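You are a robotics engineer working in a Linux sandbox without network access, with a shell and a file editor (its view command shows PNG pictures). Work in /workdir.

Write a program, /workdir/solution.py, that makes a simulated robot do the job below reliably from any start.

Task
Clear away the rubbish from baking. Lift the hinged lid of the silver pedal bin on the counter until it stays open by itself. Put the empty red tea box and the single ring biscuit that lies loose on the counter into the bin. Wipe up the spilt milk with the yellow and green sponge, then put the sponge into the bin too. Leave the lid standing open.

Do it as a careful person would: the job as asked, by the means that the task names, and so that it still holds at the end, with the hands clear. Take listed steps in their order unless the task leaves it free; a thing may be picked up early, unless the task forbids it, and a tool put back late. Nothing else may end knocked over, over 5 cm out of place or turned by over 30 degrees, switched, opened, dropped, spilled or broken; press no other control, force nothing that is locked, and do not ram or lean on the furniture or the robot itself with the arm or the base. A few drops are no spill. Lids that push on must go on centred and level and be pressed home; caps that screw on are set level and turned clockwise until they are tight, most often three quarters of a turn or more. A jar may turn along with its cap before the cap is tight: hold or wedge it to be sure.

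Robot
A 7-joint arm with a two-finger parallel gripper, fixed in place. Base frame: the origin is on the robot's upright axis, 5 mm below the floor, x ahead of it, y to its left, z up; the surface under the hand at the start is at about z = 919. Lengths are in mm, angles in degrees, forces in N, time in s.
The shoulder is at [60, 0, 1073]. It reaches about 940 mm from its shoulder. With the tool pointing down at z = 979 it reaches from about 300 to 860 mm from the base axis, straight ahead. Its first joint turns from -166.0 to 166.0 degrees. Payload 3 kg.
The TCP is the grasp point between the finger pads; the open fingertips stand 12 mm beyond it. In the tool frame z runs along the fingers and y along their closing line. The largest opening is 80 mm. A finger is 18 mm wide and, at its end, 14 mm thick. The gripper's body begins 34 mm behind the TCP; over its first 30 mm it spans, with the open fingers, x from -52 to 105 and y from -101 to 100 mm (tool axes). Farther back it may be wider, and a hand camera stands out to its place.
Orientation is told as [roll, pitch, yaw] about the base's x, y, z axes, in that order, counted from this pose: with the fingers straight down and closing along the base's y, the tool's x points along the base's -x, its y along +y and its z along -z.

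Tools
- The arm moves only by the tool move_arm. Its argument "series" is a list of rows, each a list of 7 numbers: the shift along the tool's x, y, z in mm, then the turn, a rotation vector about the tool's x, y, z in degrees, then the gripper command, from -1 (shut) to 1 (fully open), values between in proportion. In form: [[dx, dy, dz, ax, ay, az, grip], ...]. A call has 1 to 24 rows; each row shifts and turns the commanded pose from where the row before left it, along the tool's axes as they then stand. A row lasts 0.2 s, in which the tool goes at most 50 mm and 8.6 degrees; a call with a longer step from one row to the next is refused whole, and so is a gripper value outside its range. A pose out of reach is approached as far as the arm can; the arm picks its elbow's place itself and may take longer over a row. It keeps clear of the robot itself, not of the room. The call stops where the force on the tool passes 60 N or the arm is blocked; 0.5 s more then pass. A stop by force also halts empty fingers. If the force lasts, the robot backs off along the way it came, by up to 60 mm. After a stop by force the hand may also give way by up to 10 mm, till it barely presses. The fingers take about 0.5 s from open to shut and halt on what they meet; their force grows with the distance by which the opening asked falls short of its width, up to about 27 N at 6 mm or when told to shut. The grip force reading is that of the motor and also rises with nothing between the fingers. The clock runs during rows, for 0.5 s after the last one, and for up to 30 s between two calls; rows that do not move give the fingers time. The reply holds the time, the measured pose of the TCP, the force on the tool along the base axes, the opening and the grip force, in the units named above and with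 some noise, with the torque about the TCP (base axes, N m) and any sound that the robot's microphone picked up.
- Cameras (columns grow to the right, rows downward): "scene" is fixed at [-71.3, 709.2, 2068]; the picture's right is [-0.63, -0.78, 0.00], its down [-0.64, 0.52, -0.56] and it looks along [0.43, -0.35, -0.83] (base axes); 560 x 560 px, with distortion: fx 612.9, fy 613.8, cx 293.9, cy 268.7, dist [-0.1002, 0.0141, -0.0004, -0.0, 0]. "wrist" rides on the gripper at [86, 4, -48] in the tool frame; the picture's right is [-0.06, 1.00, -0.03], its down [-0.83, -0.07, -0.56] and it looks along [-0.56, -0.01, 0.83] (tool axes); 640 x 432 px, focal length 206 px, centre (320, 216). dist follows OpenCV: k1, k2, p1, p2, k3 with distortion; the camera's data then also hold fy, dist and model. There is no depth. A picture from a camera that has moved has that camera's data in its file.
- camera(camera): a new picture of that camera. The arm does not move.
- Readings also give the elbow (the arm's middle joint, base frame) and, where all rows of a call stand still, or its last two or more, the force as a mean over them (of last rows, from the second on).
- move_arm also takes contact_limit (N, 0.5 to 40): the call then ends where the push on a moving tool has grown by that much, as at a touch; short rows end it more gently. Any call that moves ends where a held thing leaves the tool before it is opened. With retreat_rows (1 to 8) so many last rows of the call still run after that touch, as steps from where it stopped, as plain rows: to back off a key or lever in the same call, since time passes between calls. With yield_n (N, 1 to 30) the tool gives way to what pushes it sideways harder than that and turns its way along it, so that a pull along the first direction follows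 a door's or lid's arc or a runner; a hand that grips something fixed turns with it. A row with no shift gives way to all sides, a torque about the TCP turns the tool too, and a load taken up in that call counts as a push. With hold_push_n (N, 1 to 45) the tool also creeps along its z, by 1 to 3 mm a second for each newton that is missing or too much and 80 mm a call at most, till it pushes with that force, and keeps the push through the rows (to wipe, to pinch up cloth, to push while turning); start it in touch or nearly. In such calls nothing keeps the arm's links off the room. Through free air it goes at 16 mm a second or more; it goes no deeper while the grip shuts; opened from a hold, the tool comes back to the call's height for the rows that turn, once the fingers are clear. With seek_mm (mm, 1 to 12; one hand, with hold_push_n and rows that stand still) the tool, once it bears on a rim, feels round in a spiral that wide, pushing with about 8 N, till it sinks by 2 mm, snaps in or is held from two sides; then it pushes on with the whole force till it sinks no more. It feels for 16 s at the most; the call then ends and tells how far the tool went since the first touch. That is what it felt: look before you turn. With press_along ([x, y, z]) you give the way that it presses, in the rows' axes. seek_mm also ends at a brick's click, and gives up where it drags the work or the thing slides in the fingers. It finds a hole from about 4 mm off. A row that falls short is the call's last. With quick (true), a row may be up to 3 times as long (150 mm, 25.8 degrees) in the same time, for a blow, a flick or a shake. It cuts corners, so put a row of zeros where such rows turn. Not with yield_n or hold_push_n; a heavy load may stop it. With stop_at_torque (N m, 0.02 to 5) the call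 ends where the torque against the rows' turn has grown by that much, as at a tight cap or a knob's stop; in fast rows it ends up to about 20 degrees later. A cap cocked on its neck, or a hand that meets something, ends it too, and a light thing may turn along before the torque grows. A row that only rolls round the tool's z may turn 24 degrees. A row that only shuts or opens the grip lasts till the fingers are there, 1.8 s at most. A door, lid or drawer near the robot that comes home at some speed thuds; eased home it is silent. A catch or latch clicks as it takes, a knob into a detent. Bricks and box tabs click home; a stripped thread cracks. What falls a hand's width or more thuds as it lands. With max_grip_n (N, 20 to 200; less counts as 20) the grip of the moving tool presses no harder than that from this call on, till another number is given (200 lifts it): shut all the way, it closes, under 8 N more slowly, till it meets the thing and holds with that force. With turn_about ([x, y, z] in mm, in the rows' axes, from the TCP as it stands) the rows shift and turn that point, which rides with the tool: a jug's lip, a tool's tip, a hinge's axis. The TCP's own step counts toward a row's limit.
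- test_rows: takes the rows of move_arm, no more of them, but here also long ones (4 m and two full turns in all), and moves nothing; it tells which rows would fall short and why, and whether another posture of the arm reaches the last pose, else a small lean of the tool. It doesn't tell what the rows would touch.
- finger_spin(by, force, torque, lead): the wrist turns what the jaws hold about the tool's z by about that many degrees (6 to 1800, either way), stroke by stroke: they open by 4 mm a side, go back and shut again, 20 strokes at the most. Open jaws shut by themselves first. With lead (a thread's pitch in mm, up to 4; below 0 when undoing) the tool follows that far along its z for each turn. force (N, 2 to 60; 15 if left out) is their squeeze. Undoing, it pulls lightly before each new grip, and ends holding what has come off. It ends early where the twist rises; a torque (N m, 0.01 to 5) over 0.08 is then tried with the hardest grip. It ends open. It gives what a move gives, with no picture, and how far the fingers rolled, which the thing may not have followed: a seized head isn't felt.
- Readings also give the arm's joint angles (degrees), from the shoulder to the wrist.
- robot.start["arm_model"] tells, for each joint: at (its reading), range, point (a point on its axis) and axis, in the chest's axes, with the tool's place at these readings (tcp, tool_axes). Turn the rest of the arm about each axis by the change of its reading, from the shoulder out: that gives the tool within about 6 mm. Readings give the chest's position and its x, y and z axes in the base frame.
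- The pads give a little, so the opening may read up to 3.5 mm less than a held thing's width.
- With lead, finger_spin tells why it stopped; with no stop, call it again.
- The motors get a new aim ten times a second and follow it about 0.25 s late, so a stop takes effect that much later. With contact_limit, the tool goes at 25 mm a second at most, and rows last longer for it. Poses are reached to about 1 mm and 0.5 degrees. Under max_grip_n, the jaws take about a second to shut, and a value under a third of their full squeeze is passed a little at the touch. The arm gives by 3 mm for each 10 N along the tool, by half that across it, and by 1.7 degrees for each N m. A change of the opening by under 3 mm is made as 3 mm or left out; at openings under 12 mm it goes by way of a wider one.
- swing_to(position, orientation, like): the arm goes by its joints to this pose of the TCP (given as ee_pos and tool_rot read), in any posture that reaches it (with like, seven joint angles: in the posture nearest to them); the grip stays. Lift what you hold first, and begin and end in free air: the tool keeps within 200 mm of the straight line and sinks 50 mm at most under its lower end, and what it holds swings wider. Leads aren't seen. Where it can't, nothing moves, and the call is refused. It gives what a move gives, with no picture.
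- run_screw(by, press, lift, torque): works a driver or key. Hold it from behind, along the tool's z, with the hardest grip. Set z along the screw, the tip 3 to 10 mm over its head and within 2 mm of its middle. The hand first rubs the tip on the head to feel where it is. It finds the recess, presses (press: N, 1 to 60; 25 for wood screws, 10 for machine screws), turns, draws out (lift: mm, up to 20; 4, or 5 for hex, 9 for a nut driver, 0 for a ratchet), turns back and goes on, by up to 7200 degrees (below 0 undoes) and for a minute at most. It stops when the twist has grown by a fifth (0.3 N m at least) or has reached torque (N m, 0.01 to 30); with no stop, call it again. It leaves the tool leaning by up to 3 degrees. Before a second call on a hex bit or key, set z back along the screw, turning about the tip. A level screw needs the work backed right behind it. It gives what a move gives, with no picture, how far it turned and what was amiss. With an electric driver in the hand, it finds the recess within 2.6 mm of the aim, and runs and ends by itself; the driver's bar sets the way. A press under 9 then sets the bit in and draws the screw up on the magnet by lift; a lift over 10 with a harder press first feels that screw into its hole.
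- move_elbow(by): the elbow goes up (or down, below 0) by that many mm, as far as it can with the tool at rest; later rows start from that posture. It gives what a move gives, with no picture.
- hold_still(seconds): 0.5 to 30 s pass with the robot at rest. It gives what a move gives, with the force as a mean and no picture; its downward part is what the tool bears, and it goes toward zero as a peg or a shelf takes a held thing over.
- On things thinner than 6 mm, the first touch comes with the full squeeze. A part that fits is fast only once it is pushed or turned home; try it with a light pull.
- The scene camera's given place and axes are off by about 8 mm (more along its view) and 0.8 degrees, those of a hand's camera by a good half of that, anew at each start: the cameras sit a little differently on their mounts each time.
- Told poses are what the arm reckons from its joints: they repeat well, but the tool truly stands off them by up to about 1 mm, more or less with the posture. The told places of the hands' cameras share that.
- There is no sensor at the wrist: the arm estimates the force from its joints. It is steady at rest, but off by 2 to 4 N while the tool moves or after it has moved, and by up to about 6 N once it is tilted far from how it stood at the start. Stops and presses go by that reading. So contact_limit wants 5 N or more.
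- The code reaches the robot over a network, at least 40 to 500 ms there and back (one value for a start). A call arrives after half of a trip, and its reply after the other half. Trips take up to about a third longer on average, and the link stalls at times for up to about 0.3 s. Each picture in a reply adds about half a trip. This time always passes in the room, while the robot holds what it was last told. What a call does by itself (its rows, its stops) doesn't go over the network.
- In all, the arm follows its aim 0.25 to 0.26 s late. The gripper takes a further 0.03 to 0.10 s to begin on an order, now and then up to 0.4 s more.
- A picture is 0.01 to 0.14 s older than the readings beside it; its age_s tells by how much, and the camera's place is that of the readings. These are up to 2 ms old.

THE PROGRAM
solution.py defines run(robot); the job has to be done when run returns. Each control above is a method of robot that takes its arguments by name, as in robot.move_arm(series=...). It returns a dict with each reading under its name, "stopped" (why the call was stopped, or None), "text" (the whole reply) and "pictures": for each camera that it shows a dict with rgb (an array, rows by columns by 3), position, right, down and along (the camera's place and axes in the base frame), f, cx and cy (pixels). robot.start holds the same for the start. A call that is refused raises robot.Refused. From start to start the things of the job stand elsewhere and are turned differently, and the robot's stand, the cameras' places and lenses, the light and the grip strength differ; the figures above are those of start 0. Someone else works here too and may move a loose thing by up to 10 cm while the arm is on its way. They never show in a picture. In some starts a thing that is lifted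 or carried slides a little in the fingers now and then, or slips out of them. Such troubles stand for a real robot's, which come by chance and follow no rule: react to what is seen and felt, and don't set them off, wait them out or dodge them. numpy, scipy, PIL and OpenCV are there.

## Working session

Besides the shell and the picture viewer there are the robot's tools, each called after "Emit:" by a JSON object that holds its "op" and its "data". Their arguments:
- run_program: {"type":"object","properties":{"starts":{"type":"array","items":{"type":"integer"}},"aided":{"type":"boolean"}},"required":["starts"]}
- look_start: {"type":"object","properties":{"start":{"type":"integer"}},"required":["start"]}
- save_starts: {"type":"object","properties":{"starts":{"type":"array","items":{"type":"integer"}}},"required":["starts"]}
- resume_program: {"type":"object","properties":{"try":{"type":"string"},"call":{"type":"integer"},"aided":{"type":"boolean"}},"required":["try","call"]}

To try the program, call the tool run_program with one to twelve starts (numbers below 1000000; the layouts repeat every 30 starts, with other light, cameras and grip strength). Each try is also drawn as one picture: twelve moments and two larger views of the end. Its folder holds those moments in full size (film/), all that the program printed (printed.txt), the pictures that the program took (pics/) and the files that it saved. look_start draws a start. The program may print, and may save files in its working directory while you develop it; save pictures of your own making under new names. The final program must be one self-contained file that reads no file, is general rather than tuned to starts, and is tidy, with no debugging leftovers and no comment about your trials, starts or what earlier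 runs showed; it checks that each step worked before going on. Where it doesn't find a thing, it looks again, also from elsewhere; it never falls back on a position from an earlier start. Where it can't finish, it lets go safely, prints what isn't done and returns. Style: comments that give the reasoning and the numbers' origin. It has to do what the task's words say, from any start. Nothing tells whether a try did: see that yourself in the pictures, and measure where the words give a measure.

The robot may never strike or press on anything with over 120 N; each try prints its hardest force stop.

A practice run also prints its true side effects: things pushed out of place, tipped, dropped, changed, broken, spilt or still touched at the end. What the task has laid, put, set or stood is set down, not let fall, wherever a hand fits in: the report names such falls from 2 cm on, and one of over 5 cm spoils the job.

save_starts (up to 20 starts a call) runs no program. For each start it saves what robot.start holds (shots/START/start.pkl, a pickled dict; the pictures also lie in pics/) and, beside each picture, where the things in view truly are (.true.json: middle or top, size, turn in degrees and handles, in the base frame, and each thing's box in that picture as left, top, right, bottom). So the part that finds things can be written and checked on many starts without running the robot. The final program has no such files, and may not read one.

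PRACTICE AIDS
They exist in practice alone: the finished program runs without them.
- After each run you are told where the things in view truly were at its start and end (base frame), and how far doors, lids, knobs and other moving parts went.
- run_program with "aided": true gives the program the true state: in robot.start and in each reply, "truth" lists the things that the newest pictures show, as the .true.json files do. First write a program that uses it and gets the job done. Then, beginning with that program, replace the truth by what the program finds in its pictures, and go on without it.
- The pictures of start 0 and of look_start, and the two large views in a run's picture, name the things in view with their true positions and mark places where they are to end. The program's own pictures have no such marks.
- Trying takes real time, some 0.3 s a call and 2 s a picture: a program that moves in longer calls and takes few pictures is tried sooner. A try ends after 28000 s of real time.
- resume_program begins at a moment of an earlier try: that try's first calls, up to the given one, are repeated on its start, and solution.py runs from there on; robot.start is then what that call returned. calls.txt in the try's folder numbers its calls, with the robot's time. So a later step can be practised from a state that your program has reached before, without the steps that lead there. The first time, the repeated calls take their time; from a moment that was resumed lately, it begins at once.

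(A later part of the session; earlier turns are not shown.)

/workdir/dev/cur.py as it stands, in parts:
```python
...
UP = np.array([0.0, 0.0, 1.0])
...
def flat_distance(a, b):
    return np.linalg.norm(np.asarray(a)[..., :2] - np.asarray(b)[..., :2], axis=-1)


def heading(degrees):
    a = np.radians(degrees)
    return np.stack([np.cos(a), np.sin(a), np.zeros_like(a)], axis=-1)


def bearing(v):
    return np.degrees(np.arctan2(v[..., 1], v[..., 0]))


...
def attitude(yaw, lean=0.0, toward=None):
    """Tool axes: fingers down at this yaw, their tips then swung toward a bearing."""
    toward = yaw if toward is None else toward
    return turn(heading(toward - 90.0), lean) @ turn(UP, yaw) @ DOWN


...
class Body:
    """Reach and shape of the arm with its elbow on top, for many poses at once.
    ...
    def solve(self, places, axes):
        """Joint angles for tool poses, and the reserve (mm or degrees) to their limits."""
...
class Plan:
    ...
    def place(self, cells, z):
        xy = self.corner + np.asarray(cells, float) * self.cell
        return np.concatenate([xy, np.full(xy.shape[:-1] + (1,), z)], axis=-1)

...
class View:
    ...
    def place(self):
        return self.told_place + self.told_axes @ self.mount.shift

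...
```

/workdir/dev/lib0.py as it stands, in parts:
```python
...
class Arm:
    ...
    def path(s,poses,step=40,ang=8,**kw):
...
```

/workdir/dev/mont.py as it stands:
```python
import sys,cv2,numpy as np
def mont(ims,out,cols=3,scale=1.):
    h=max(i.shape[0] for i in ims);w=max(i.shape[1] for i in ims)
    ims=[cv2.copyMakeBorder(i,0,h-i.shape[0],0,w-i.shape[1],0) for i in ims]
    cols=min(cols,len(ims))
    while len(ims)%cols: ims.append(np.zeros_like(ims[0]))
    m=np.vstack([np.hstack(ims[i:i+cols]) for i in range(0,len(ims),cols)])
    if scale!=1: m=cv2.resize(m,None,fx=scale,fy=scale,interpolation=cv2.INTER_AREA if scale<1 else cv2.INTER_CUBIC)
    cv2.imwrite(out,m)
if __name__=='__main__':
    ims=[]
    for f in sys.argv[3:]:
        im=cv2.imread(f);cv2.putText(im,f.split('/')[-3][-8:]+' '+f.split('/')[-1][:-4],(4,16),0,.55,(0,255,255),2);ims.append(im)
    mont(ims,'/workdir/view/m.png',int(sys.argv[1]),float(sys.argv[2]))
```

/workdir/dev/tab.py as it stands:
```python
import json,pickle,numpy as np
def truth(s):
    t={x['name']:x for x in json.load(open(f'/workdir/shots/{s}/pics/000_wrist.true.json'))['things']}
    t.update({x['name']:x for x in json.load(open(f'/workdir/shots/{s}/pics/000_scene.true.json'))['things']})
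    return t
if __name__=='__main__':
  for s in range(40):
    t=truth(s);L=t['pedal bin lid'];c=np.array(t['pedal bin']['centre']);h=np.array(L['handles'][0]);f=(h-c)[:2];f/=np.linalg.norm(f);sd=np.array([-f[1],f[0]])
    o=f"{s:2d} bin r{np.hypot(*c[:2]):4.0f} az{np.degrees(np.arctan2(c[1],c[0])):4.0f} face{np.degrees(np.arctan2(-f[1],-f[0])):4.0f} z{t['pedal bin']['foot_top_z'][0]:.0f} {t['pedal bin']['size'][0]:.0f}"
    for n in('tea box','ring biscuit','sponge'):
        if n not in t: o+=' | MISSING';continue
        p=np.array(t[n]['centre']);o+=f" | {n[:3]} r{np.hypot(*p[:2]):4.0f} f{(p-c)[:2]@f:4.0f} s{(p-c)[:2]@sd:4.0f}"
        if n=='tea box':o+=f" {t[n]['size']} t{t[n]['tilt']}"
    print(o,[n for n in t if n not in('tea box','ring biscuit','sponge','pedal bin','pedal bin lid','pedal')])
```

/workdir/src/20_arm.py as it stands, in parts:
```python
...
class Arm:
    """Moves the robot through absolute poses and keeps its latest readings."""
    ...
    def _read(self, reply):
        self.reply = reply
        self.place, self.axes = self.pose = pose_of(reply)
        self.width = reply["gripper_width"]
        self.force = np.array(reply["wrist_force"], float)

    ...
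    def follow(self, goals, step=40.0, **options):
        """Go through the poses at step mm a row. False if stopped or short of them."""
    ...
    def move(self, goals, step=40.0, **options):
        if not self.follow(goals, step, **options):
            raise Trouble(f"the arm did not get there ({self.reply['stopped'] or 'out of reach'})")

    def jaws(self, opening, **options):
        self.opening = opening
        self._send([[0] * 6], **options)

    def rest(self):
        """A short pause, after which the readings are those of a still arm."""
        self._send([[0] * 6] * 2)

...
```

View /workdir/runs/005_start0/film.png

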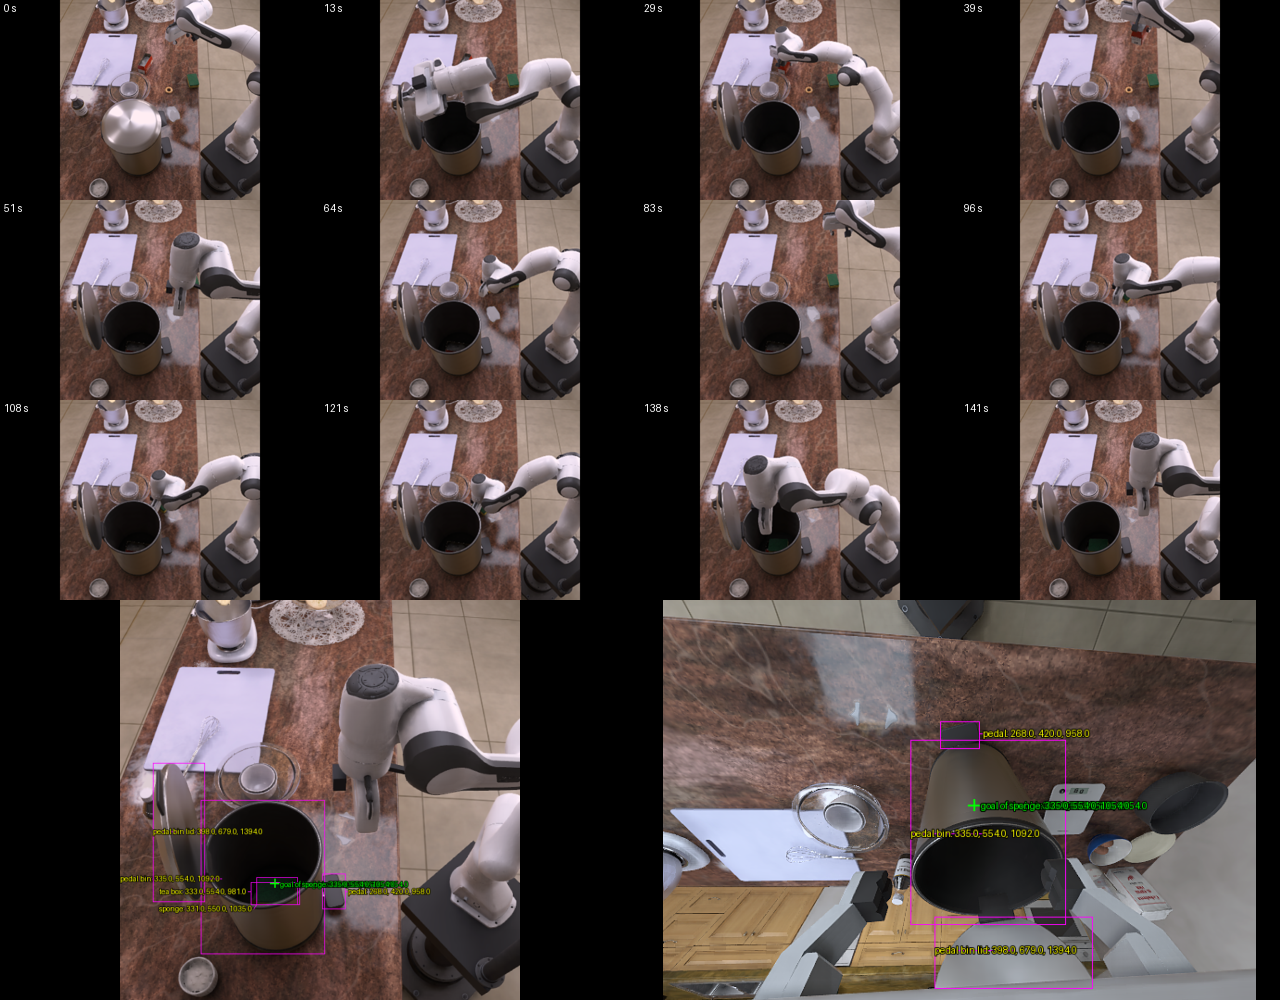

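```bash
cd /workdir && cat src/*.py > dev/cur.py && cd dev && cat > t6.py <<'E'
from cur import *
from tab import truth
import pickle
np.set_printoptions(suppress=True,precision=1,linewidth=200)
for s in range(30):
    st=pickle.load(open(f'../shots/{s}/start.pkl','rb'));B=Body(st);T=truth(s);b=T['tea box'];c=np.array(b['centre']);L,W,H=b['size'];z0=c[2]-H/2
    az=bearing(c-B.shoulder);rel=(b['yaw']-az+90)%180-90
    o=f"{s:2d} r{flat_distance(c,B.shoulder):4.0f} az{az:4.0f} rel{rel:4.0f} W{W:.0f}"
    for end in(0,180):
        g=heading(az+rel+end) # from gripped end to the other end
        p=c-g*(L/2-15)+UP*(H/2-12);o+=' |'
        for flip in(0,180):
            ok=''
            for al in range(-30,61,15):
                R=attitude(bearing(g)+flip,al,bearing(g));q,res=B.solve(p[None],R[None]);ok+='#' if res[0]>0 else '.'
            o+=' '+ok
    print(o)
print(B.range)
E
python3 t6.py; grep -n "" ../runs/005_start0/calls.txt | sed -n 1,12p; tail -30 ../runs/005_start0/printed.txt | cut -c1-200
```

```text
 0 r 775 az  12 rel -73 W61 | .#####. .###### | ###.... ###....
 1 r 595 az -47 rel  56 W71 | ####### ...#### | #...... #######
 2 r 642 az  15 rel  50 W69 | ####### ...#### | #...... #####..
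 3 r 533 az  10 rel -21 W68 | #####.. ####### | ######. ######.
 4 r 716 az  -0 rel  35 W65 | ####### ....### | ....... ###....
 5 r 714 az  -9 rel  48 W70 | ####### ....### | #...... ###....
 6 r 862 az -52 rel  35 W67 | ...#### .....## | ....... .......
 7 r 459 az -15 rel -19 W69 | ####... ####.## | .###### .######
 8 r 626 az  12 rel  42 W71 | ####### ....### | #...... #####..
 9 r 643 az   8 rel -49 W70 | #####.. ####### | #####.. #####..
10 r 842 az  32 rel  33 W65 | ...#### .....## | ....... .......
11 r 646 az  -1 rel -19 W67 | #####.. #####.# | ####... ####...
12 r 781 az  33 rel -13 W65 | .####.. .####.# | ##..... ##.....
13 r 633 az  11 rel  10 W64 | ####..# ####..# | .###... ####...
14 r 624 az  -3 rel  83 W71 | ####### .###### | ###.... #######
15 r 524 az  30 rel -38 W71 | #####.. ####### | ####### #######
16 r 886 az -46 rel  58 W68 | ......# ......# | ....... .......
17 r 738 az  -3 rel  48 W67 | ####### ....### | #...... ###....
18 r 694 az   1 rel   2 W69 | ####... ####... | ###.... ###....
19 r 525 az -49 rel -24 W69 | #####.. ####### | ####### #######
20 r 611 az  16 rel -72 W61 | #####.. ####### | ####### #######
21 r 718 az -16 rel   1 W69 | ####... ####... | ###.... ###....
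22 r 665 az  -6 rel  79 W63 | ####### .###### | ###.... #######
23 r 712 az -32 rel -29 W70 | ######. ####### | ###.... ###....
24 r 777 az -10 rel -28 W64 | .#####. .###### | ##..... ##.....
25 r 782 az  37 rel -42 W61 | .#####. .###### | ##..... ##.....
26 r 705 az  -1 rel  76 W62 | ####### .###### | ###.... ######.
27 r 741 az  36 rel  13 W62 | .####.# .###..# | .#..... ##.....
28 r 782 az  -6 rel -27 W63 | .#####. .###### | ##..... ##.....
29 r 526 az  24 rel  25 W63 | ####### #...### | ...#### #######
[[-164.  164.]
 [ -99.   99.]
 [-164.  164.]
 [   6.  174.]
 [-164.  164.]
 [ -33.  179.]
 [-209.  119.]]
1:1 1.1 s move_arm
2:2 2.3 s move_arm
3:3 6.2 s move_arm
4:4 7.5 s move_arm
5:5 13.1 s move_arm
6:6 15.7 s move_arm
7:7 17.6 s move_arm
8:8 21.3 s move_arm
9:9 23.8 s move_arm
10:10 23.8 s camera
11:11 28.6 s move_arm
12:12 28.6 s camera
lift [558.7, 159.0, 1035.1] [-0.2, 0.6, -0.3] 47.6 16.0 []
in [334.1, 552.4, 1249.7] [-0.3, 1.0, 0.8] 47.6 16.3 []
open [334.3, 553.6, 1249.8] [-0.1, 1.4, 1.3] 79.6 0.1 ['elbow: [158.1, 119.1, 1360.8]', 'heard: thud']
still [334.2, 553.6, 1249.8] [-0.2, 1.2, 1.2] 79.6 0.1 ['elbow: [158.1, 119.1, 1360.8]']
60 [511.5, -9.3, 942.0] [-0.6, 0.1, 0.8] 60.8 2.1 ['elbow: [117.1, 3.1, 1394.8]']
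54 [511.5, -9.4, 942.2] [-0.6, 0.1, 1.0] 55.2 3.7 ['elbow: [117.1, 3.1, 1394.8]']
48 [511.5, -9.4, 942.4] [-0.6, 0.0, 1.1] 48.8 5.4 ['elbow: [117.1, 3.1, 1394.8]']
42 [511.6, -9.4, 942.0] [-0.8, 0.1, 2.1] 43.6 6.7 ['elbow: [117.1, 3.1, 1394.8]']
0 [511.6, -9.5, 942.4] [-0.9, 0.2, 2.5] 28.0 12.8 ['elbow: [117.1, 3.1, 1394.8]']
lift [511.5, -9.8, 1042.3] [0.9, -0.8, 0.7] 26.0 15.2 []
time: 102.0
ee_pos: [329.8, 203.7, 941.2]
tool_rot: [-0.2, 0.0, 29.9]
wrist_force: [-0.6, -0.1, 3.3]
torque: [-0.01, 0.07, 0.0]
gripper_width: 26.4
grasp_force: 15.3
joint angles: [18.5, -25.8, 21.3, 165.1, 13.9, 39.9, -2.7]
elbow: [-14.0, 7.0, 1390.9]
joints allow a turn about the tool's z of: [130.0, -260.0]
chest position: [-0.1, -0.0, 1073.0]
chest axes: [[1.0, 0.0, 0.0], [0.0, 1.0, 0.0], [0.0, 0.0, 1.0]]
stopped in row 15: the force on the tool changed by as much as was asked; the commanded pose now lies on the row's line, as far along as the tool got
down [329.8, 203.7, 941.2] [-0.6, -0.1, 3.3] 26.4 15.3 ["stopped in row 15: the force on the tool changed by as much as was asked; the commanded pose now lies on the row's line, as far along as the to
wipe [485.8, 292.1, 941.1] [0.0, 0.9, 2.7] 26.4 15.2 []
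wipe [329.5, 201.6, 942.1] [0.7, 0.0, 2.2] 26.4 14.6 []
wipe [485.1, 292.2, 942.4] [-0.6, -0.1, 3.1] 26.4 14.4 []
in [333.5, 554.1, 1251.1] [0.2, 0.8, 1.3] 26.0 14.2 []
open [334.0, 554.2, 1250.3] [0.4, 1.2, 0.8] 80.0 0.1 ['elbow: [163.9, 118.9, 1359.1]', 'heard: thud']
still [334.0, 554.2, 1250.2] [0.5, 1.2, 0.8] 80.0 0.0 ['elbow: [163.9, 118.9, 1359.1]']
```

```bash
cd /workdir && cat > dev/p_tower.py <<'E'
import time,pickle
def run(robot):
    a=Arm(robot); c=np.array([335,554,919.]); fa=63.4; f=heading(fa); z0=919; S=[]; SH=np.array([60,0,1073.])
    def st(tag): print(tag,a.reply['time'],a.reply['ee_pos'],a.reply['tool_rot'],a.reply['wrist_force'],a.width,a.reply['joint angles'],[l for l in a.reply['text'].split('\n')[9:] if not l.startswith(('chest','joints all','elbow'))])
    def pic(*names):
        time.sleep(.2);o=robot.camera(camera='wrist');P=dict(o['pictures']['wrist']);P['tcp'],P['R']=a.pose;P['width']=a.width;P['truth']=o['truth'];S.append(P);pickle.dump(S,open('shots.pkl','wb'))
        for x in o['truth']:
            if x['name'] in names: print('   ',x['name'],x['centre'],x.get('tilt'),x.get('yaw'),x.get('foot_top_z'))
    g=heading(-61); b=np.array([819,157,z0])
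    p=b-g*50+UP*61; R=attitude(-61,30)
    a.jaws(80)
    a.move([(np.array([600,100,1300.]),attitude(0)),(p+UP*100,R)]); a.move([(p,R)],step=20); a.jaws(0,max_grip_n=20); st('box'); pic('tea box')
    q=np.array([640,40,z0+115.]); R1=attitude(-90,30); R2=attitude(-90,-60)
    a.move([(p+UP*100,R),(q+UP*60,R1),(q+UP*60,R2)]); st('b'); pic('tea box'); a.move([(q+UP*10,R2)]); a.follow([(q-UP*8,R2)],contact_limit=5,step=2); st('down'); pic('tea box'); robot.camera(camera='scene')
    a.jaws(80); pic('tea box'); R3=attitude(-90); a.move([(a.place+UP*10,R3)]); a.move([(a.place-heading(-90)*23,R3)]); pic('tea box'); a.jaws(0); st('regrip'); pic('tea box')
    def enter(z,**k):
        a.move([(a.place+UP*150,a.axes),(SH+heading(bearing(a.place-SH))*450+UP*350,attitude(10,10))])
        a.move([(c-f*200+UP*505,attitude(fa,25))]); a._read(robot.move_elbow(by=100)); a.aim=a.pose; st('elbow'); pic('tea box')
        a.move([(c-f*70+UP*495,attitude(fa,25)),(c+UP*390,attitude(fa))]); st('over'); pic()
        a.move([(c+UP*260,attitude(fa))],step=15); pic()
        a.follow([(c+UP*z,attitude(fa))],step=4,contact_limit=5); st('in'); pic('tea box','ring biscuit','sponge'); a.jaws(80); a.rest(); st('open'); pic('tea box','ring biscuit','sponge')
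        a.move([(c+UP*280,attitude(fa))]); pic('tea box','ring biscuit','sponge'); a.move([(c+UP*390,attitude(fa))]); pic(); a.move([(c-f*200+UP*480,attitude(fa))])
    enter(197)
    p=np.array([559,159,z0+19.]); R=attitude(20); a.move([(p+UP*400,R),(p+UP*30,R)]); a.move([(p,R)],step=10); a.jaws(0); st('bis'); pic('ring biscuit'); enter(197)
    p=np.array([512,-10,z0+27.]); R=attitude(-31.5); a.move([(p+UP*400,R),(p+UP*30,R)]); a.move([(p,R)],step=10); a.jaws(0); a.rest(); st('sp'); pic('sponge'); enter(197)
    robot.camera(camera='scene')
E
cat src/10_base.py src/20_arm.py dev/p_tower.py > solution.py
```

```text
(no output)
```

Emit:
{"op": "resume_program", "data": {"try": "005_start0", "call": 7, "aided": true}}

```text
start 0: the program crashed; ended at 80 s after 42 calls; force stops 0; side effects: sponge was laid on the spill, not wiped over it; picture: runs/011_start0/film.png
truly, at the start (base frame, mm): pedal bin lid middle [335.0, 554.0, 1282.0], turned to -0.0 degrees (shut 0.0, open 94.0); ring biscuit middle [559.0, 159.0, 926.0], turned 114.0 degrees; pedal bin middle [335.0, 554.0, 1092.0], turned -27.0 degrees; tea box middle [819.0, 157.0, 957.0], turned 119.0 degrees; sponge middle [512.0, -10.0, 936.0]
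truly, at the end (base frame, mm): pedal bin lid middle [398.0, 679.0, 1394.0], turned to 90.1 degrees (shut 0.0, open 94.0); ring biscuit middle [397.0, 329.0, 956.0], turned 155.0 degrees; pedal bin middle [335.0, 554.0, 1092.0], turned -27.0 degrees; tea box middle [327.0, 543.0, 1008.0], turned 78.0 degrees
truly, parts that move: pedal bin lid turns from 0 (shut) to 94 (open) degrees: -0 at the start, -0 to 90.1 on the way, 90.1 at the end; pedal turns from 0 (shut) to 6 (open) degrees: -0 at the start, -0 to -0 on the way, -0 at the end
6, 2.1, 0.1] 60.0 [8.0, 6.9, -2.0, 113.7, 0.0, 59.5, 96.4] []
    tea box [637.0, 61.0, 984.0] 90 -25.0 [919.0, 1049.0]
elbow 50.3 [247.5, 377.3, 1424.2] [-0.1, -24.9, 63.1] [-1.4, 0.3, -0.6] 60.0 [58.1, -30.8, 3.4, 104.2, 2.4, 81.7, -1.5] ['out of reach, approached as far as the arm can: row 1']
    tea box [260.0, 401.0, 1369.0] 65 -117.0 [1294.0, 1443.0]
over 52.9 [334.6, 554.3, 1309.4] [0.0, -0.4, 63.5] [-0.8, 1.1, -0.6] 60.0 [57.9, 17.4, 7.8, 59.9, -2.4, 102.5, 1.4] []
in 59.5 [334.5, 554.8, 1117.3] [0.1, 0.0, 63.5] [0.6, 0.1, -2.8] 60.0 [55.6, 11.0, 8.8, 97.6, -1.7, 71.6, 1.3] []
    ring biscuit [559.0, 159.0, 926.0] 0 114.0 [917.0, 934.0]
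    tea box [334.0, 555.0, 1056.0] 90 52.0 [991.0, 1121.0]
    sponge [512.0, -10.0, 936.0] None None None
open 61.6 [334.4, 554.8, 1117.5] [0.1, 0.0, 63.5] [0.8, 0.1, -1.6] 80.0 [55.6, 10.9, 8.8, 97.6, -1.7, 71.6, 1.3] []
    ring biscuit [559.0, 159.0, 926.0] 0 114.0 [917.0, 934.0]
    tea box [327.0, 543.0, 1008.0] 90 71.0 [943.0, 1073.0]
    sponge [512.0, -10.0, 936.0] None None None
    ring biscuit [559.0, 159.0, 926.0] 0 114.0 [917.0, 934.0]
    tea box [327.0, 543.0, 1008.0] 90 71.0 [943.0, 1073.0]
    sponge [512.0, -10.0, 936.0] None None None
bis 74.7 [558.2, 160.5, 938.6] [0.1, -0.1, 20.0] [-0.1, 0.1, 0.9] 47.6 [33.5, 6.8, -15.7, 131.7, 2.9, 41.6, -4.2] []
    ring biscuit [559.0, 161.0, 926.0] 0 114.0 [917.0, 935.0]
Traceback (most recent call last):
  File "solution.py", line 293, in run
    p=np.array([559,159,z0+19.]); R=attitude(20); a.move([(p+UP*400,R),(p+UP*30,R)]); a.move([(p,R)],step=10); a.jaws(0); st('bis'); pic('ring biscuit'); enter(197)
                                                                                                                                                          ~~~~~^^^^^
  File "solution.py", line 287, in enter
    a.move([(c-f*200+UP*505,attitude(fa,25))]); a._read(robot.move_elbow(by=100)); a.aim=a.pose; st('elbow'); pic('tea box')
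    ~~~~~~^^^^^^^^^^^^^^^^^^^^^^^^^^^^^^^^^^^^
  File "solution.py", line 252, in move
    raise Trouble(f"the arm did not get there ({self.reply['stopped'] or 'out of reach'})")
<run_path>.Trouble: the arm did not get there (stopped in row 8: the held thing left the tool; the commanded pose is now the measured one)
```

```bash
cd /workdir && cut -c1-220 runs/011_start0/printed.txt | head -14; ls runs/011_start0/pics/*.png | wc -l; python3 dev/mont.py 4 0.6 $(ls runs/011_start0/pics/*.png | tail -n +3)
```

```text
box 26.5 [792.6, 198.9, 978.7] [0.1, -29.8, -61.1] [0.1, 0.3, 1.5] 59.6 [17.6, 42.3, 5.5, 72.8, -36.9, 65.9, 98.4] []
    tea box [817.0, 154.0, 957.0] 0 119.0 [919.0, 995.0]
b 31.6 [637.4, 38.4, 1093.8] [-0.5, 60.1, -90.5] [0.2, 0.1, -1.1] 59.6 [-10.1, 11.8, -3.2, 109.1, 58.4, 85.4, 57.0] []
    tea box [637.0, 60.0, 1043.0] 90 47.0 [978.0, 1108.0]
down 34.8 [637.2, 38.6, 1034.8] [-0.3, 60.1, -90.3] [-1.1, -1.1, 0.4] 59.6 [-10.0, 16.0, -2.9, 111.5, 59.5, 81.8, 51.4] ["stopped in row 7: the force on the tool changed by as much as was asked; the commanded pose now li
    tea box [637.0, 61.0, 984.0] 90 0.0 [919.0, 1049.0]
    tea box [637.0, 61.0, 984.0] 90 -90.0 [919.0, 1049.0]
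    tea box [637.0, 61.0, 984.0] 90 -90.0 [919.0, 1049.0]
regrip 41.7 [636.8, 61.4, 1045.8] [0.0, -0.2, -90.3] [0.6, 2.1, 0.1] 60.0 [8.0, 6.9, -2.0, 113.7, 0.0, 59.5, 96.4] []
    tea box [637.0, 61.0, 984.0] 90 -25.0 [919.0, 1049.0]
elbow 50.3 [247.5, 377.3, 1424.2] [-0.1, -24.9, 63.1] [-1.4, 0.3, -0.6] 60.0 [58.1, -30.8, 3.4, 104.2, 2.4, 81.7, -1.5] ['out of reach, approached as far as the arm can: row 1']
    tea box [260.0, 401.0, 1369.0] 65 -117.0 [1294.0, 1443.0]
over 52.9 [334.6, 554.3, 1309.4] [0.0, -0.4, 63.5] [-0.8, 1.1, -0.6] 60.0 [57.9, 17.4, 7.8, 59.9, -2.4, 102.5, 1.4] []
in 59.5 [334.5, 554.8, 1117.3] [0.1, 0.0, 63.5] [0.6, 0.1, -2.8] 60.0 [55.6, 11.0, 8.8, 97.6, -1.7, 71.6, 1.3] []
15
```

View /workdir/view/m.png

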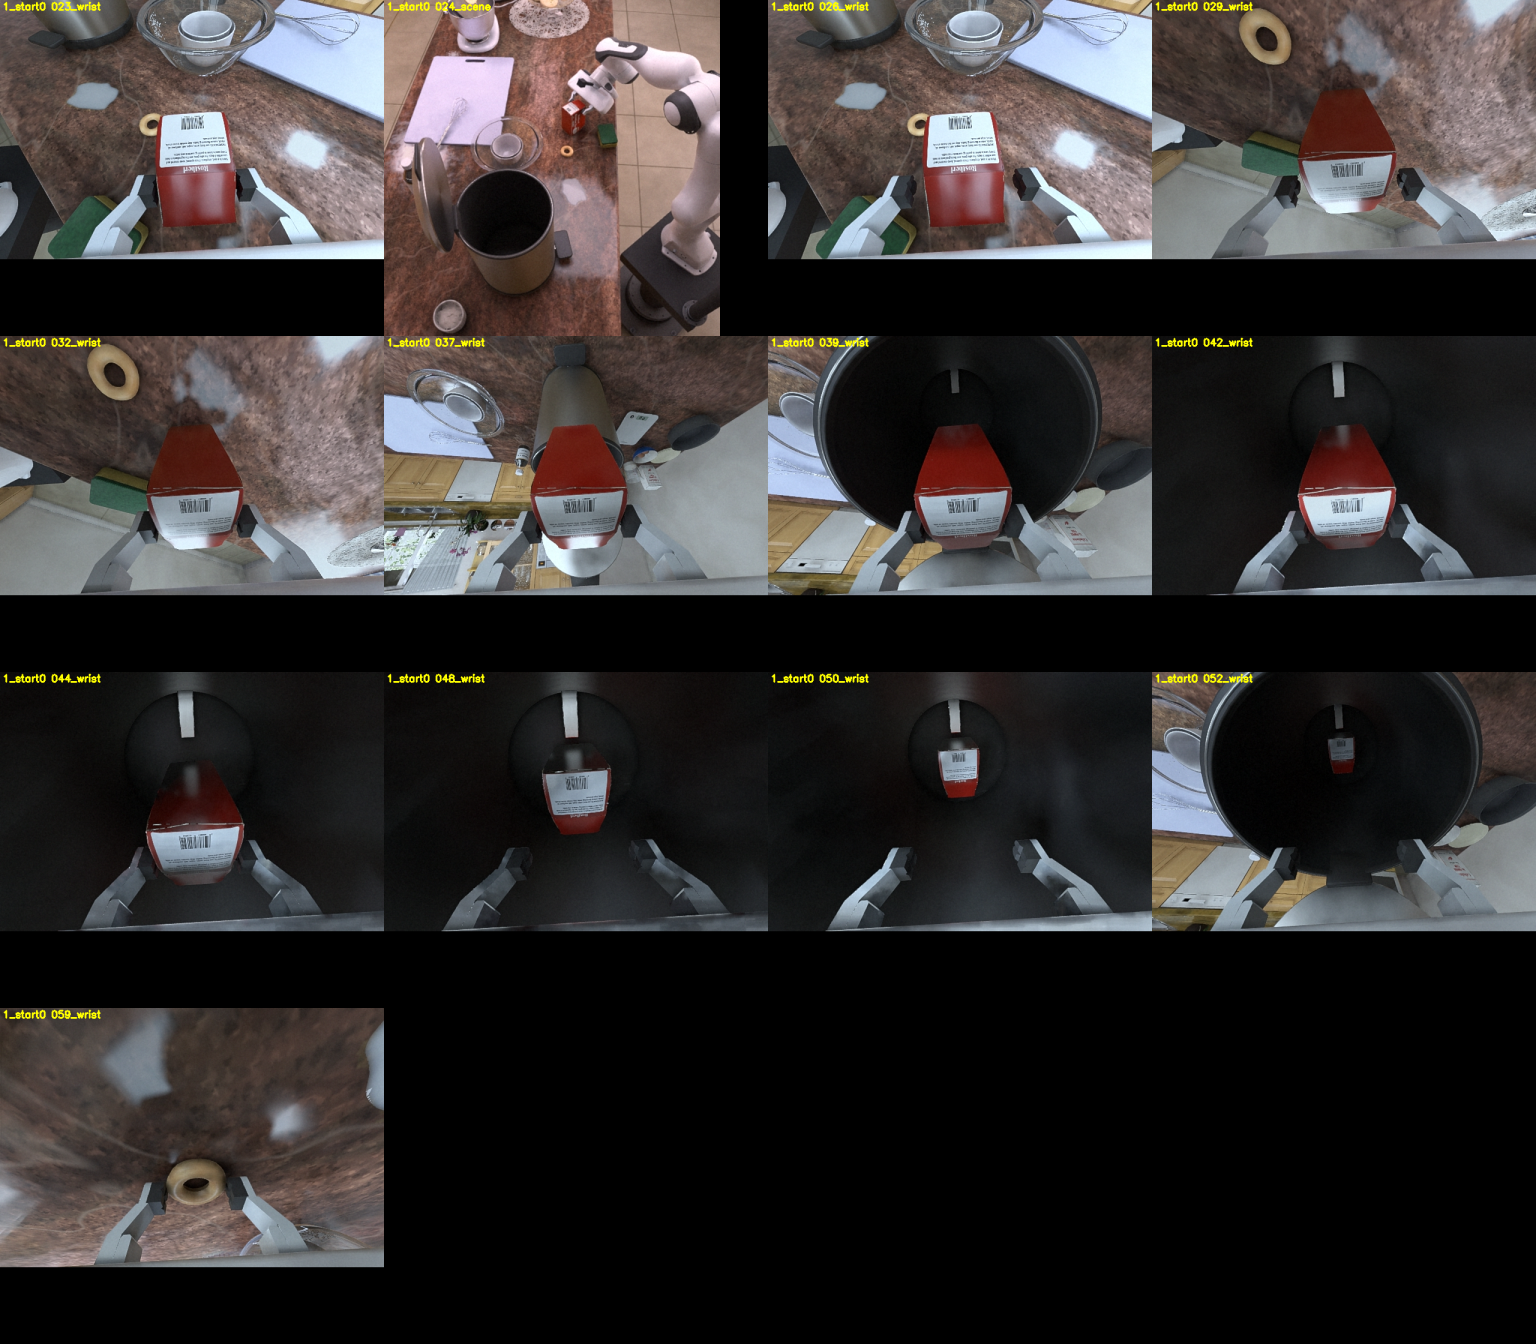

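```bash
cd /workdir && sed -n 36,52p runs/011_start0/calls.txt; python3 - <<'E'
s=open('dev/p_tower.py').read()
i=s.index("    g=heading(-61)");j=s.index("    def enter")
s=s[:i]+s[j:]
s=s.replace("    enter(197)\n    p=np.array([559","    a.jaws(80,max_grip_n=20)\n    p=np.array([559").replace("z0+19.","z0+15.5")
open('dev/p_tower2.py','w').write(s)
E
cat src/10_base.py src/20_arm.py dev/p_tower2.py > solution.py
```

```text
36 60.6 s move_arm
37 61.6 s move_arm
38 61.8 s camera
39 63.0 s move_arm
40 63.2 s camera
41 64.5 s move_arm
42 64.8 s camera
43 66.6 s move_arm
44 71.1 s move_arm
45 72.5 s move_arm
46 74.7 s move_arm
47 75.0 s camera
48 78.3 s move_arm
49 80.4 s move_arm
```

Emit:
{"op": "resume_program", "data": {"try": "011_start0", "call": 43, "aided": true}}

```text
start 0: the program ran to its end; ended at 138 s after 47 calls; force stops 0; side effects: sponge was dropped, not set down; sponge was laid on the spill, not wiped over it; sponge was let fall 9 cm into its place; picture: runs/012_start0/film.png
truly, at the start (base frame, mm): pedal bin lid middle [335.0, 554.0, 1282.0], turned to -0.0 degrees (shut 0.0, open 94.0); ring biscuit middle [559.0, 159.0, 926.0], turned 114.0 degrees; pedal bin middle [335.0, 554.0, 1092.0], turned -27.0 degrees; tea box middle [819.0, 157.0, 957.0], turned 119.0 degrees; sponge middle [512.0, -10.0, 936.0]
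truly, at the end (base frame, mm): pedal bin lid middle [398.0, 679.0, 1394.0], turned to 90.1 degrees (shut 0.0, open 94.0); ring biscuit middle [336.0, 531.0, 950.0], turned 134.0 degrees; pedal bin middle [335.0, 554.0, 1092.0], turned -27.0 degrees; tea box middle [355.0, 591.0, 1008.0], turned 70.0 degrees; sponge middle [296.0, 552.0, 996.0]; pedal middle [268.0, 420.0, 958.0], turned to -0.0 degrees (shut 0.0, open 6.0)
truly, parts that move: pedal bin lid turns from 0 (shut) to 94 (open) degrees: -0 at the start, -0 to 90.1 on the way, 90.1 at the end; pedal turns from 0 (shut) to 6 (open) degrees: -0 at the start, -0 to -0 on the way, -0 at the end; kitchen scale tare button slides from 0 (shut) to 2 (open) mm: -0 at the start, -0 to -0 on the way, -0 at the end
.1] [0.2, 1.0, 1.5] 47.6 [30.0, 7.2, -12.3, 131.8, 2.3, 41.3, -4.1] []
    ring biscuit [559.0, 159.0, 926.0] 0 114.0 [917.0, 934.0]
elbow 82.4 [245.0, 375.4, 1423.8] [-0.1, -24.9, 63.2] [-0.5, 0.4, 1.4] 47.6 [54.7, -31.4, 5.5, 104.6, 4.1, 81.7, -2.7] ['out of reach, approached as far as the arm can: row 1']
    tea box [355.0, 591.0, 1008.0] 90 70.0 [943.0, 1073.0]
over 85.2 [334.3, 554.4, 1308.4] [0.1, 0.0, 63.4] [0.6, 0.5, 0.9] 47.6 [55.4, 18.0, 11.4, 59.2, -3.5, 103.1, 2.1] []
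in 92.1 [334.2, 554.9, 1117.1] [0.1, 0.0, 63.4] [-0.2, 1.2, 0.5] 47.6 [52.7, 11.1, 12.0, 97.7, -2.3, 71.4, 1.8] []
    ring biscuit [334.0, 556.0, 1108.0] 0 157.0 [1099.0, 1117.0]
    tea box [355.0, 591.0, 1008.0] 90 70.0 [943.0, 1073.0]
    sponge [512.0, -10.0, 936.0] None None None
open 94.2 [334.0, 554.9, 1117.2] [0.1, 0.0, 63.4] [-0.1, 1.3, 0.5] 79.6 [52.7, 11.1, 12.0, 97.7, -2.3, 71.5, 1.8] []
    ring biscuit [320.0, 532.0, 950.0] 180 146.0 [941.0, 958.0]
    tea box [355.0, 591.0, 1008.0] 90 70.0 [943.0, 1073.0]
    sponge [512.0, -10.0, 936.0] None None None
    ring biscuit [320.0, 532.0, 950.0] 180 146.0 [941.0, 958.0]
    tea box [355.0, 591.0, 1008.0] 90 70.0 [943.0, 1073.0]
    sponge [512.0, -10.0, 936.0] None None None
sp 111.2 [513.3, -8.5, 949.0] [0.1, -0.2, -31.1] [0.7, 0.7, 5.5] 25.2 [20.5, -5.6, -21.7, 144.9, -3.2, 40.2, 32.4] []
    sponge [513.0, -8.0, 936.0] None None None
elbow 119.2 [246.0, 374.6, 1425.2] [0.2, -25.2, 63.3] [-2.4, 0.3, 0.7] 5.2 [51.2, -31.7, 7.3, 104.6, 6.2, 81.7, -4.5] ['out of reach, approached as far as the arm can: row 1']
    tea box [355.0, 591.0, 1008.0] 90 70.0 [943.0, 1073.0]
over 122.4 [334.0, 554.5, 1309.4] [-0.1, 0.2, 63.7] [0.5, 1.6, 1.0] 5.2 [53.0, 18.6, 15.0, 58.4, -4.9, 103.8, 2.5] []
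in 129.3 [334.2, 554.4, 1118.2] [-0.1, 0.2, 63.7] [0.7, 1.2, 2.4] 4.8 [49.7, 11.3, 15.3, 97.3, -3.3, 72.0, 2.2] []
    ring biscuit [320.0, 532.0, 950.0] 180 146.0 [941.0, 958.0]
    tea box [366.0, 585.0, 1013.0] 90 -28.0 [943.0, 1082.0]
    sponge [353.0, 545.0, 1093.0] None None None
open 131.7 [334.4, 553.9, 1118.5] [-0.6, 0.1, 63.6] [0.9, 0.7, 3.8] 79.6 [49.8, 11.2, 15.3, 97.5, -3.7, 71.9, 2.4] []
    ring biscuit [320.0, 532.0, 950.0] 180 146.0 [941.0, 958.0]
    tea box [380.0, 578.0, 1015.0] 90 -28.0 [943.0, 1087.0]
    sponge [382.0, 530.0, 1091.0] None None None
    ring biscuit [336.0, 531.0, 950.0] 180 134.0 [941.0, 958.0]
    tea box [355.0, 591.0, 1008.0] 90 70.0 [943.0, 1073.0]
    sponge [296.0, 552.0, 996.0] None None None
```

```bash
cd /workdir && ls runs/012_start0/pics/*.png; python3 dev/mont.py 4 0.55 $(ls runs/012_start0/pics/*wrist.png | tail -n 16); sed -n 28,38p runs/011_start0/calls.txt
```

```text
runs/012_start0/pics/061_wrist.png
runs/012_start0/pics/066_wrist.png
runs/012_start0/pics/069_wrist.png
runs/012_start0/pics/071_wrist.png
runs/012_start0/pics/074_wrist.png
runs/012_start0/pics/077_wrist.png
runs/012_start0/pics/079_wrist.png
runs/012_start0/pics/082_wrist.png
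runs/012_start0/pics/090_wrist.png
runs/012_start0/pics/095_wrist.png
runs/012_start0/pics/097_wrist.png
runs/012_start0/pics/100_wrist.png
runs/012_start0/pics/102_wrist.png
runs/012_start0/pics/105_wrist.png
runs/012_start0/pics/108_wrist.png
runs/012_start0/pics/110_wrist.png
runs/012_start0/pics/112_scene.png
28 50.3 s move_elbow
29 50.5 s camera
30 52.9 s move_arm
31 53.1 s camera
32 55.5 s move_arm
33 55.8 s camera
34 59.5 s move_arm
35 59.8 s camera
36 60.6 s move_arm
37 61.6 s move_arm
38 61.8 s camera
```

View /workdir/view/m.png

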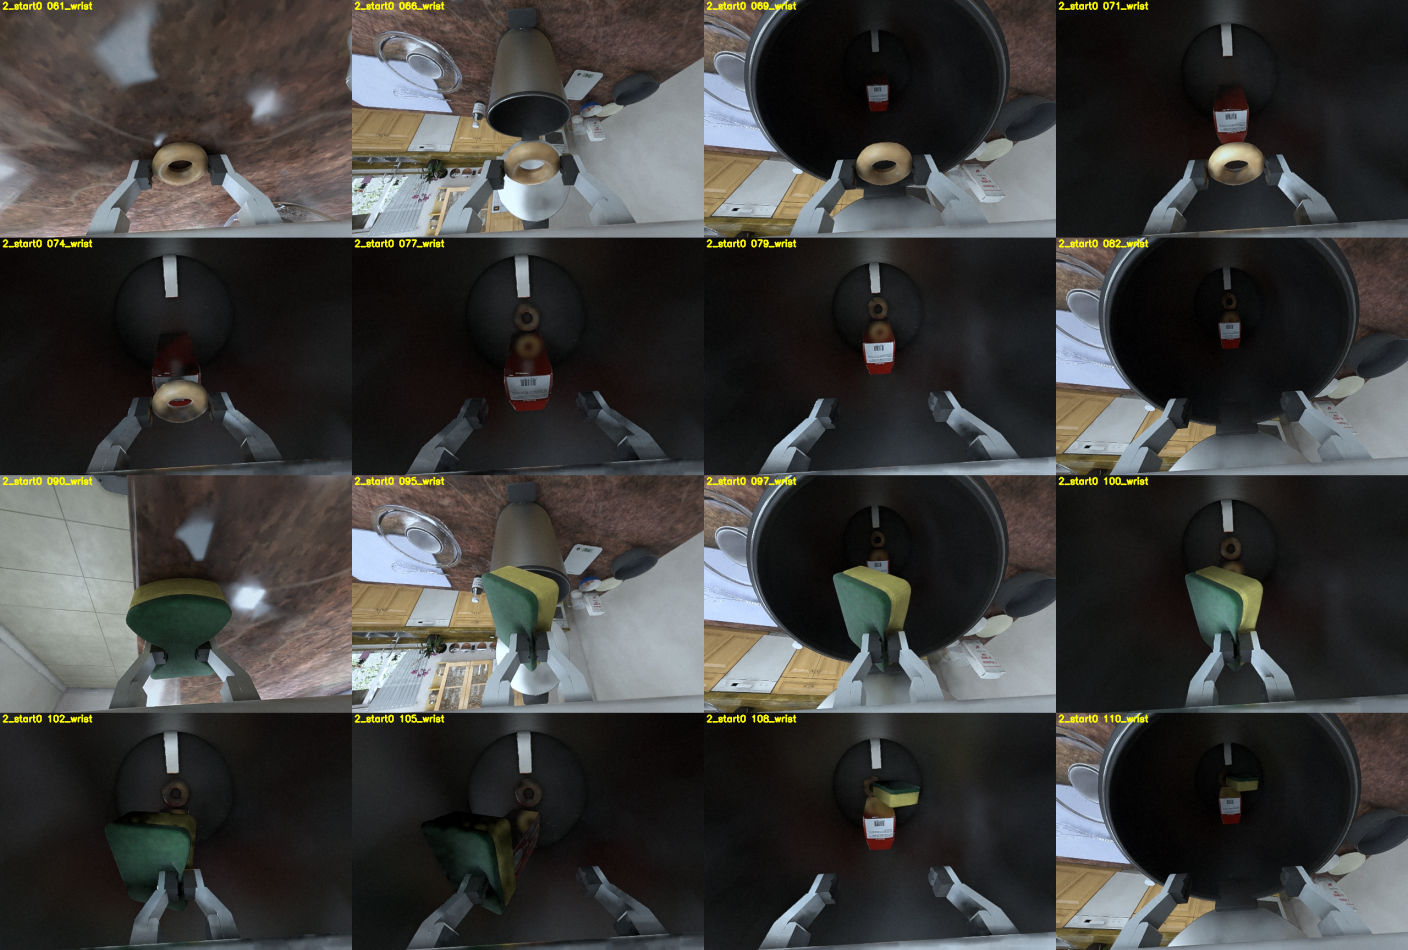

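```bash
cd /workdir && sed -n 18,27p runs/011_start0/calls.txt; cat > dev/p_drop.py <<'E'
import time,pickle
def run(robot):
    a=Arm(robot); a.opening=0; z0=919
    def box():
        o=robot.camera(camera='wrist')
        return [x for x in o['truth'] if x['name']=='tea box'][0]
    R=attitude(-90); q=np.array([660,20,0.]); b=box(); print(b)
    for deep in (5,18):
      for h in (10,20,30,40,50,50):
        for slow in (0,1):
            b=box(); c=np.array(b['centre']); a.jaws(80); a.move([(c+UP*110,R)]); a.move([(c+UP*(65-deep),R)]); a.jaws(0,max_grip_n=20)
            a.move([(a.place+UP*h,R),(q+UP*(a.place[2]+h),R)]); c0=np.array(box()['centre'])
            if slow: a.jaws(65); a.rest()
            a.jaws(80); a.rest(); b=box(); print(deep,h,slow,np.array(b['centre'])-c0,b['tilt'],b['foot_top_z'],'thud' in a.reply['text'])
            if b['foot_top_z'][1]<1040: return
            a.move([(a.place+UP*50,R)])
E
cat src/10_base.py src/20_arm.py dev/p_drop.py > solution.py
```

```text
18 35.1 s camera
19 36.1 s move_arm
20 36.4 s camera
21 38.8 s move_arm
22 39.5 s move_arm
23 39.8 s camera
24 41.7 s move_arm
25 41.9 s camera
26 46.0 s move_arm
27 49.0 s move_arm
```

Emit:
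{"op": "resume_program", "data": {"try": "011_start0", "call": 25, "aided": true}}

```text
start 0: the program ran to its end; ended at 273 s after 289 calls; force stops 0; side effects: sponge was laid on the spill, not wiped over it; picture: runs/013_start0/film.png
truly, at the start (base frame, mm): pedal bin lid middle [335.0, 554.0, 1282.0], turned to -0.0 degrees (shut 0.0, open 94.0); ring biscuit middle [559.0, 159.0, 926.0], turned 114.0 degrees; pedal bin middle [335.0, 554.0, 1092.0], turned -27.0 degrees; tea box middle [819.0, 157.0, 957.0], turned 119.0 degrees; sponge middle [512.0, -10.0, 936.0]
truly, at the end (base frame, mm): pedal bin lid middle [398.0, 679.0, 1394.0], turned to 90.1 degrees (shut 0.0, open 94.0); ring biscuit middle [559.0, 159.0, 926.0], turned 114.0 degrees; pedal bin middle [335.0, 554.0, 1092.0], turned -27.0 degrees; tea box middle [660.0, 20.0, 984.0], turned -93.0 degrees; sponge middle [512.0, -10.0, 936.0]; glass mixing bowl middle [674.0, 348.0, 970.0], turned -13.0 degrees; small prep bowl middle [679.0, 348.0, 965.0], turned -13.0 degrees; deep prep bowl middle [680.0, 348.0, 960.0], turned -13.0 degrees
truly, parts that move: pedal bin lid turns from 0 (shut) to 94 (open) degrees: -0 at the start, -0 to 90.1 on the way, 90.1 at the end
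{'name': 'tea box', 'centre': [637.0, 61.0, 984.0], 'size': [130.0, 61.0, 76.0], 'yaw': -25.0, 'tilt': 90, 'foot_top_z': [919.0, 1049.0]}
5 10 0 [ 0.  5. -1.] 90 [919.0, 1049.0] False
5 10 1 [0. 0. 0.] 90 [919.0, 1049.0] False
5 20 0 [  0.   0. -20.] 90 [919.0, 1049.0] False
5 20 1 [  0.   0. -20.] 90 [919.0, 1049.0] False
5 30 0 [ -1.   0. -30.] 90 [919.0, 1049.0] False
5 30 1 [  0.   0. -30.] 90 [919.0, 1049.0] False
5 40 0 [ -1.  -1. -40.] 90 [919.0, 1049.0] False
5 40 1 [  0.   0. -40.] 90 [919.0, 1049.0] False
5 50 0 [  0.   0. -50.] 90 [919.0, 1049.0] False
5 50 1 [  3.   2. -50.] 90 [919.0, 1049.0] False
5 50 0 [  0.   0. -50.] 90 [919.0, 1049.0] False
5 50 1 [  0.   0. -50.] 90 [919.0, 1049.0] False
18 10 0 [  0.   0. -10.] 90 [919.0, 1049.0] False
18 10 1 [  0.   1. -10.] 90 [919.0, 1049.0] False
18 20 0 [  1.   0. -20.] 90 [919.0, 1049.0] False
18 20 1 [ -1.   0. -20.] 90 [919.0, 1049.0] False
18 30 0 [  0.  -1. -30.] 90 [919.0, 1049.0] False
18 30 1 [  0.   0. -30.] 90 [919.0, 1049.0] False
18 40 0 [ -1.  -1. -40.] 90 [919.0, 1049.0] False
18 40 1 [  0.   0. -40.] 90 [919.0, 1049.0] False
18 50 0 [ -2.   3. -50.] 90 [919.0, 1049.0] False
18 50 1 [  0.   0. -50.] 90 [919.0, 1049.0] False
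18 50 0 [  0.   0. -50.] 90 [919.0, 1049.0] False
18 50 1 [  0.   0. -50.] 90 [919.0, 1049.0] False
```

```bash
cd /workdir && echo 0 > /workdir/dev/count.txt; cat > dev/p_drop.py <<'E'
import time,pickle,os
def run(robot):
    a=Arm(robot); a.opening=0; z0=919; n=int(os.path.basename(os.getcwd())[:3])
    def box():
        o=robot.camera(camera='wrist')
        return [x for x in o['truth'] if x['name']=='tea box'][0]
    f=heading(63.4); back,side=[(0,0),(20,0),(25,8),(0,5)][(n-14)%4]
    a.move([(a.place+f*back+np.cross(UP,f)*side,a.axes)]); b=box(); print(back,side,b,a.force)
    a.jaws(80)
    for i in range(4): print(box())
E
cat src/10_base.py src/20_arm.py dev/p_drop.py > solution.py
```

```text
(no output)
```

Emit:
{"op": "resume_program", "data": {"try": "011_start0", "call": 35, "aided": true}}

```text
start 0: the program ran to its end; ended at 62 s after 7 calls; force stops 0; side effects: sponge was laid on the spill, not wiped over it; picture: runs/014_start0/film.png
truly, at the start (base frame, mm): pedal bin lid middle [335.0, 554.0, 1282.0], turned to -0.0 degrees (shut 0.0, open 94.0); ring biscuit middle [559.0, 159.0, 926.0], turned 114.0 degrees; pedal bin middle [335.0, 554.0, 1092.0], turned -27.0 degrees; tea box middle [819.0, 157.0, 957.0], turned 119.0 degrees; sponge middle [512.0, -10.0, 936.0]
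truly, at the end (base frame, mm): pedal bin lid middle [398.0, 679.0, 1394.0], turned to 90.1 degrees (shut 0.0, open 94.0); ring biscuit middle [559.0, 159.0, 926.0], turned 114.0 degrees; pedal bin middle [335.0, 554.0, 1092.0], turned -27.0 degrees; tea box middle [336.0, 558.0, 1008.0], turned 71.0 degrees; sponge middle [512.0, -10.0, 936.0]; pedal middle [268.0, 420.0, 958.0], turned to -0.0 degrees (shut 0.0, open 6.0); flour ramekin middle [304.0, 821.0, 942.0], turned -19.0 degrees; glass mixing bowl middle [674.0, 348.0, 970.0], turned -13.0 degrees; small prep bowl middle [679.0, 348.0, 965.0], turned -13.0 degrees; deep prep bowl middle [680.0, 348.0, 960.0], turned -13.0 degrees; vanilla bottle cap middle [762.0, 678.0, 1095.0], turned 51.0 degrees
truly, parts that move: pedal bin lid turns from 0 (shut) to 94 (open) degrees: -0 at the start, -0 to 90.1 on the way, 90.1 at the end; pedal turns from 0 (shut) to 6 (open) degrees: -0 at the start, -0 to -0 on the way, -0 at the end
0 0 {'name': 'tea box', 'centre': [335.0, 556.0, 1053.0], 'size': [130.0, 61.0, 76.0], 'yaw': -118.0, 'tilt': 89, 'foot_top_z': [987.0, 1118.0]} [ 0.5 -0.1 -2.2]
{'name': 'tea box', 'centre': [336.0, 558.0, 1008.0], 'size': [130.0, 61.0, 76.0], 'yaw': 63.0, 'tilt': 90, 'foot_top_z': [943.0, 1073.0]}
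{'name': 'tea box', 'centre': [335.0, 558.0, 1008.0], 'size': [130.0, 61.0, 76.0], 'yaw': -117.0, 'tilt': 90, 'foot_top_z': [943.0, 1073.0]}
{'name': 'tea box', 'centre': [336.0, 558.0, 1008.0], 'size': [130.0, 61.0, 76.0], 'yaw': 63.0, 'tilt': 90, 'foot_top_z': [943.0, 1073.0]}
{'name': 'tea box', 'centre': [336.0, 558.0, 1008.0], 'size': [130.0, 61.0, 76.0], 'yaw': 71.0, 'tilt': 90, 'foot_top_z': [943.0, 1073.0]}
```

Emit:
{"op": "resume_program", "data": {"try": "011_start0", "call": 35, "aided": true}}

```text
start 0: the program ran to its end; ended at 62 s after 7 calls; force stops 0; side effects: sponge was laid on the spill, not wiped over it; picture: runs/015_start0/film.png
truly, at the start (base frame, mm): pedal bin lid middle [335.0, 554.0, 1282.0], turned to -0.0 degrees (shut 0.0, open 94.0); ring biscuit middle [559.0, 159.0, 926.0], turned 114.0 degrees; pedal bin middle [335.0, 554.0, 1092.0], turned -27.0 degrees; tea box middle [819.0, 157.0, 957.0], turned 119.0 degrees; sponge middle [512.0, -10.0, 936.0]
truly, at the end (base frame, mm): pedal bin lid middle [398.0, 679.0, 1394.0], turned to 90.1 degrees (shut 0.0, open 94.0); ring biscuit middle [559.0, 159.0, 926.0], turned 114.0 degrees; pedal bin middle [335.0, 554.0, 1092.0], turned -27.0 degrees; tea box middle [349.0, 589.0, 1008.0], turned 71.0 degrees; sponge middle [512.0, -10.0, 936.0]; pedal middle [268.0, 420.0, 958.0], turned to -0.0 degrees (shut 0.0, open 6.0); flour ramekin middle [304.0, 821.0, 942.0], turned -19.0 degrees; glass mixing bowl middle [674.0, 348.0, 970.0], turned -13.0 degrees; small prep bowl middle [679.0, 348.0, 965.0], turned -13.0 degrees; vanilla bottle cap middle [762.0, 678.0, 1095.0], turned 51.0 degrees; deep prep bowl middle [680.0, 348.0, 960.0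], turned -13.0 degrees
truly, parts that move: pedal bin lid turns from 0 (shut) to 94 (open) degrees: -0 at the start, -0 to 90.1 on the way, 90.1 at the end; pedal turns from 0 (shut) to 6 (open) degrees: -0 at the start, -0 to -0 on the way, -0 at the end
20 0 {'name': 'tea box', 'centre': [344.0, 574.0, 1053.0], 'size': [130.0, 61.0, 76.0], 'yaw': -117.0, 'tilt': 89, 'foot_top_z': [987.0, 1119.0]} [ 0.3  0.  -0.8]
{'name': 'tea box', 'centre': [349.0, 589.0, 1008.0], 'size': [130.0, 61.0, 76.0], 'yaw': 71.0, 'tilt': 90, 'foot_top_z': [943.0, 1073.0]}
{'name': 'tea box', 'centre': [349.0, 589.0, 1008.0], 'size': [130.0, 61.0, 76.0], 'yaw': 71.0, 'tilt': 90, 'foot_top_z': [943.0, 1073.0]}
{'name': 'tea box', 'centre': [349.0, 589.0, 1008.0], 'size': [130.0, 61.0, 76.0], 'yaw': 71.0, 'tilt': 90, 'foot_top_z': [943.0, 1073.0]}
{'name': 'tea box', 'centre': [349.0, 589.0, 1008.0], 'size': [130.0, 61.0, 76.0], 'yaw': 71.0, 'tilt': 90, 'foot_top_z': [943.0, 1073.0]}
```

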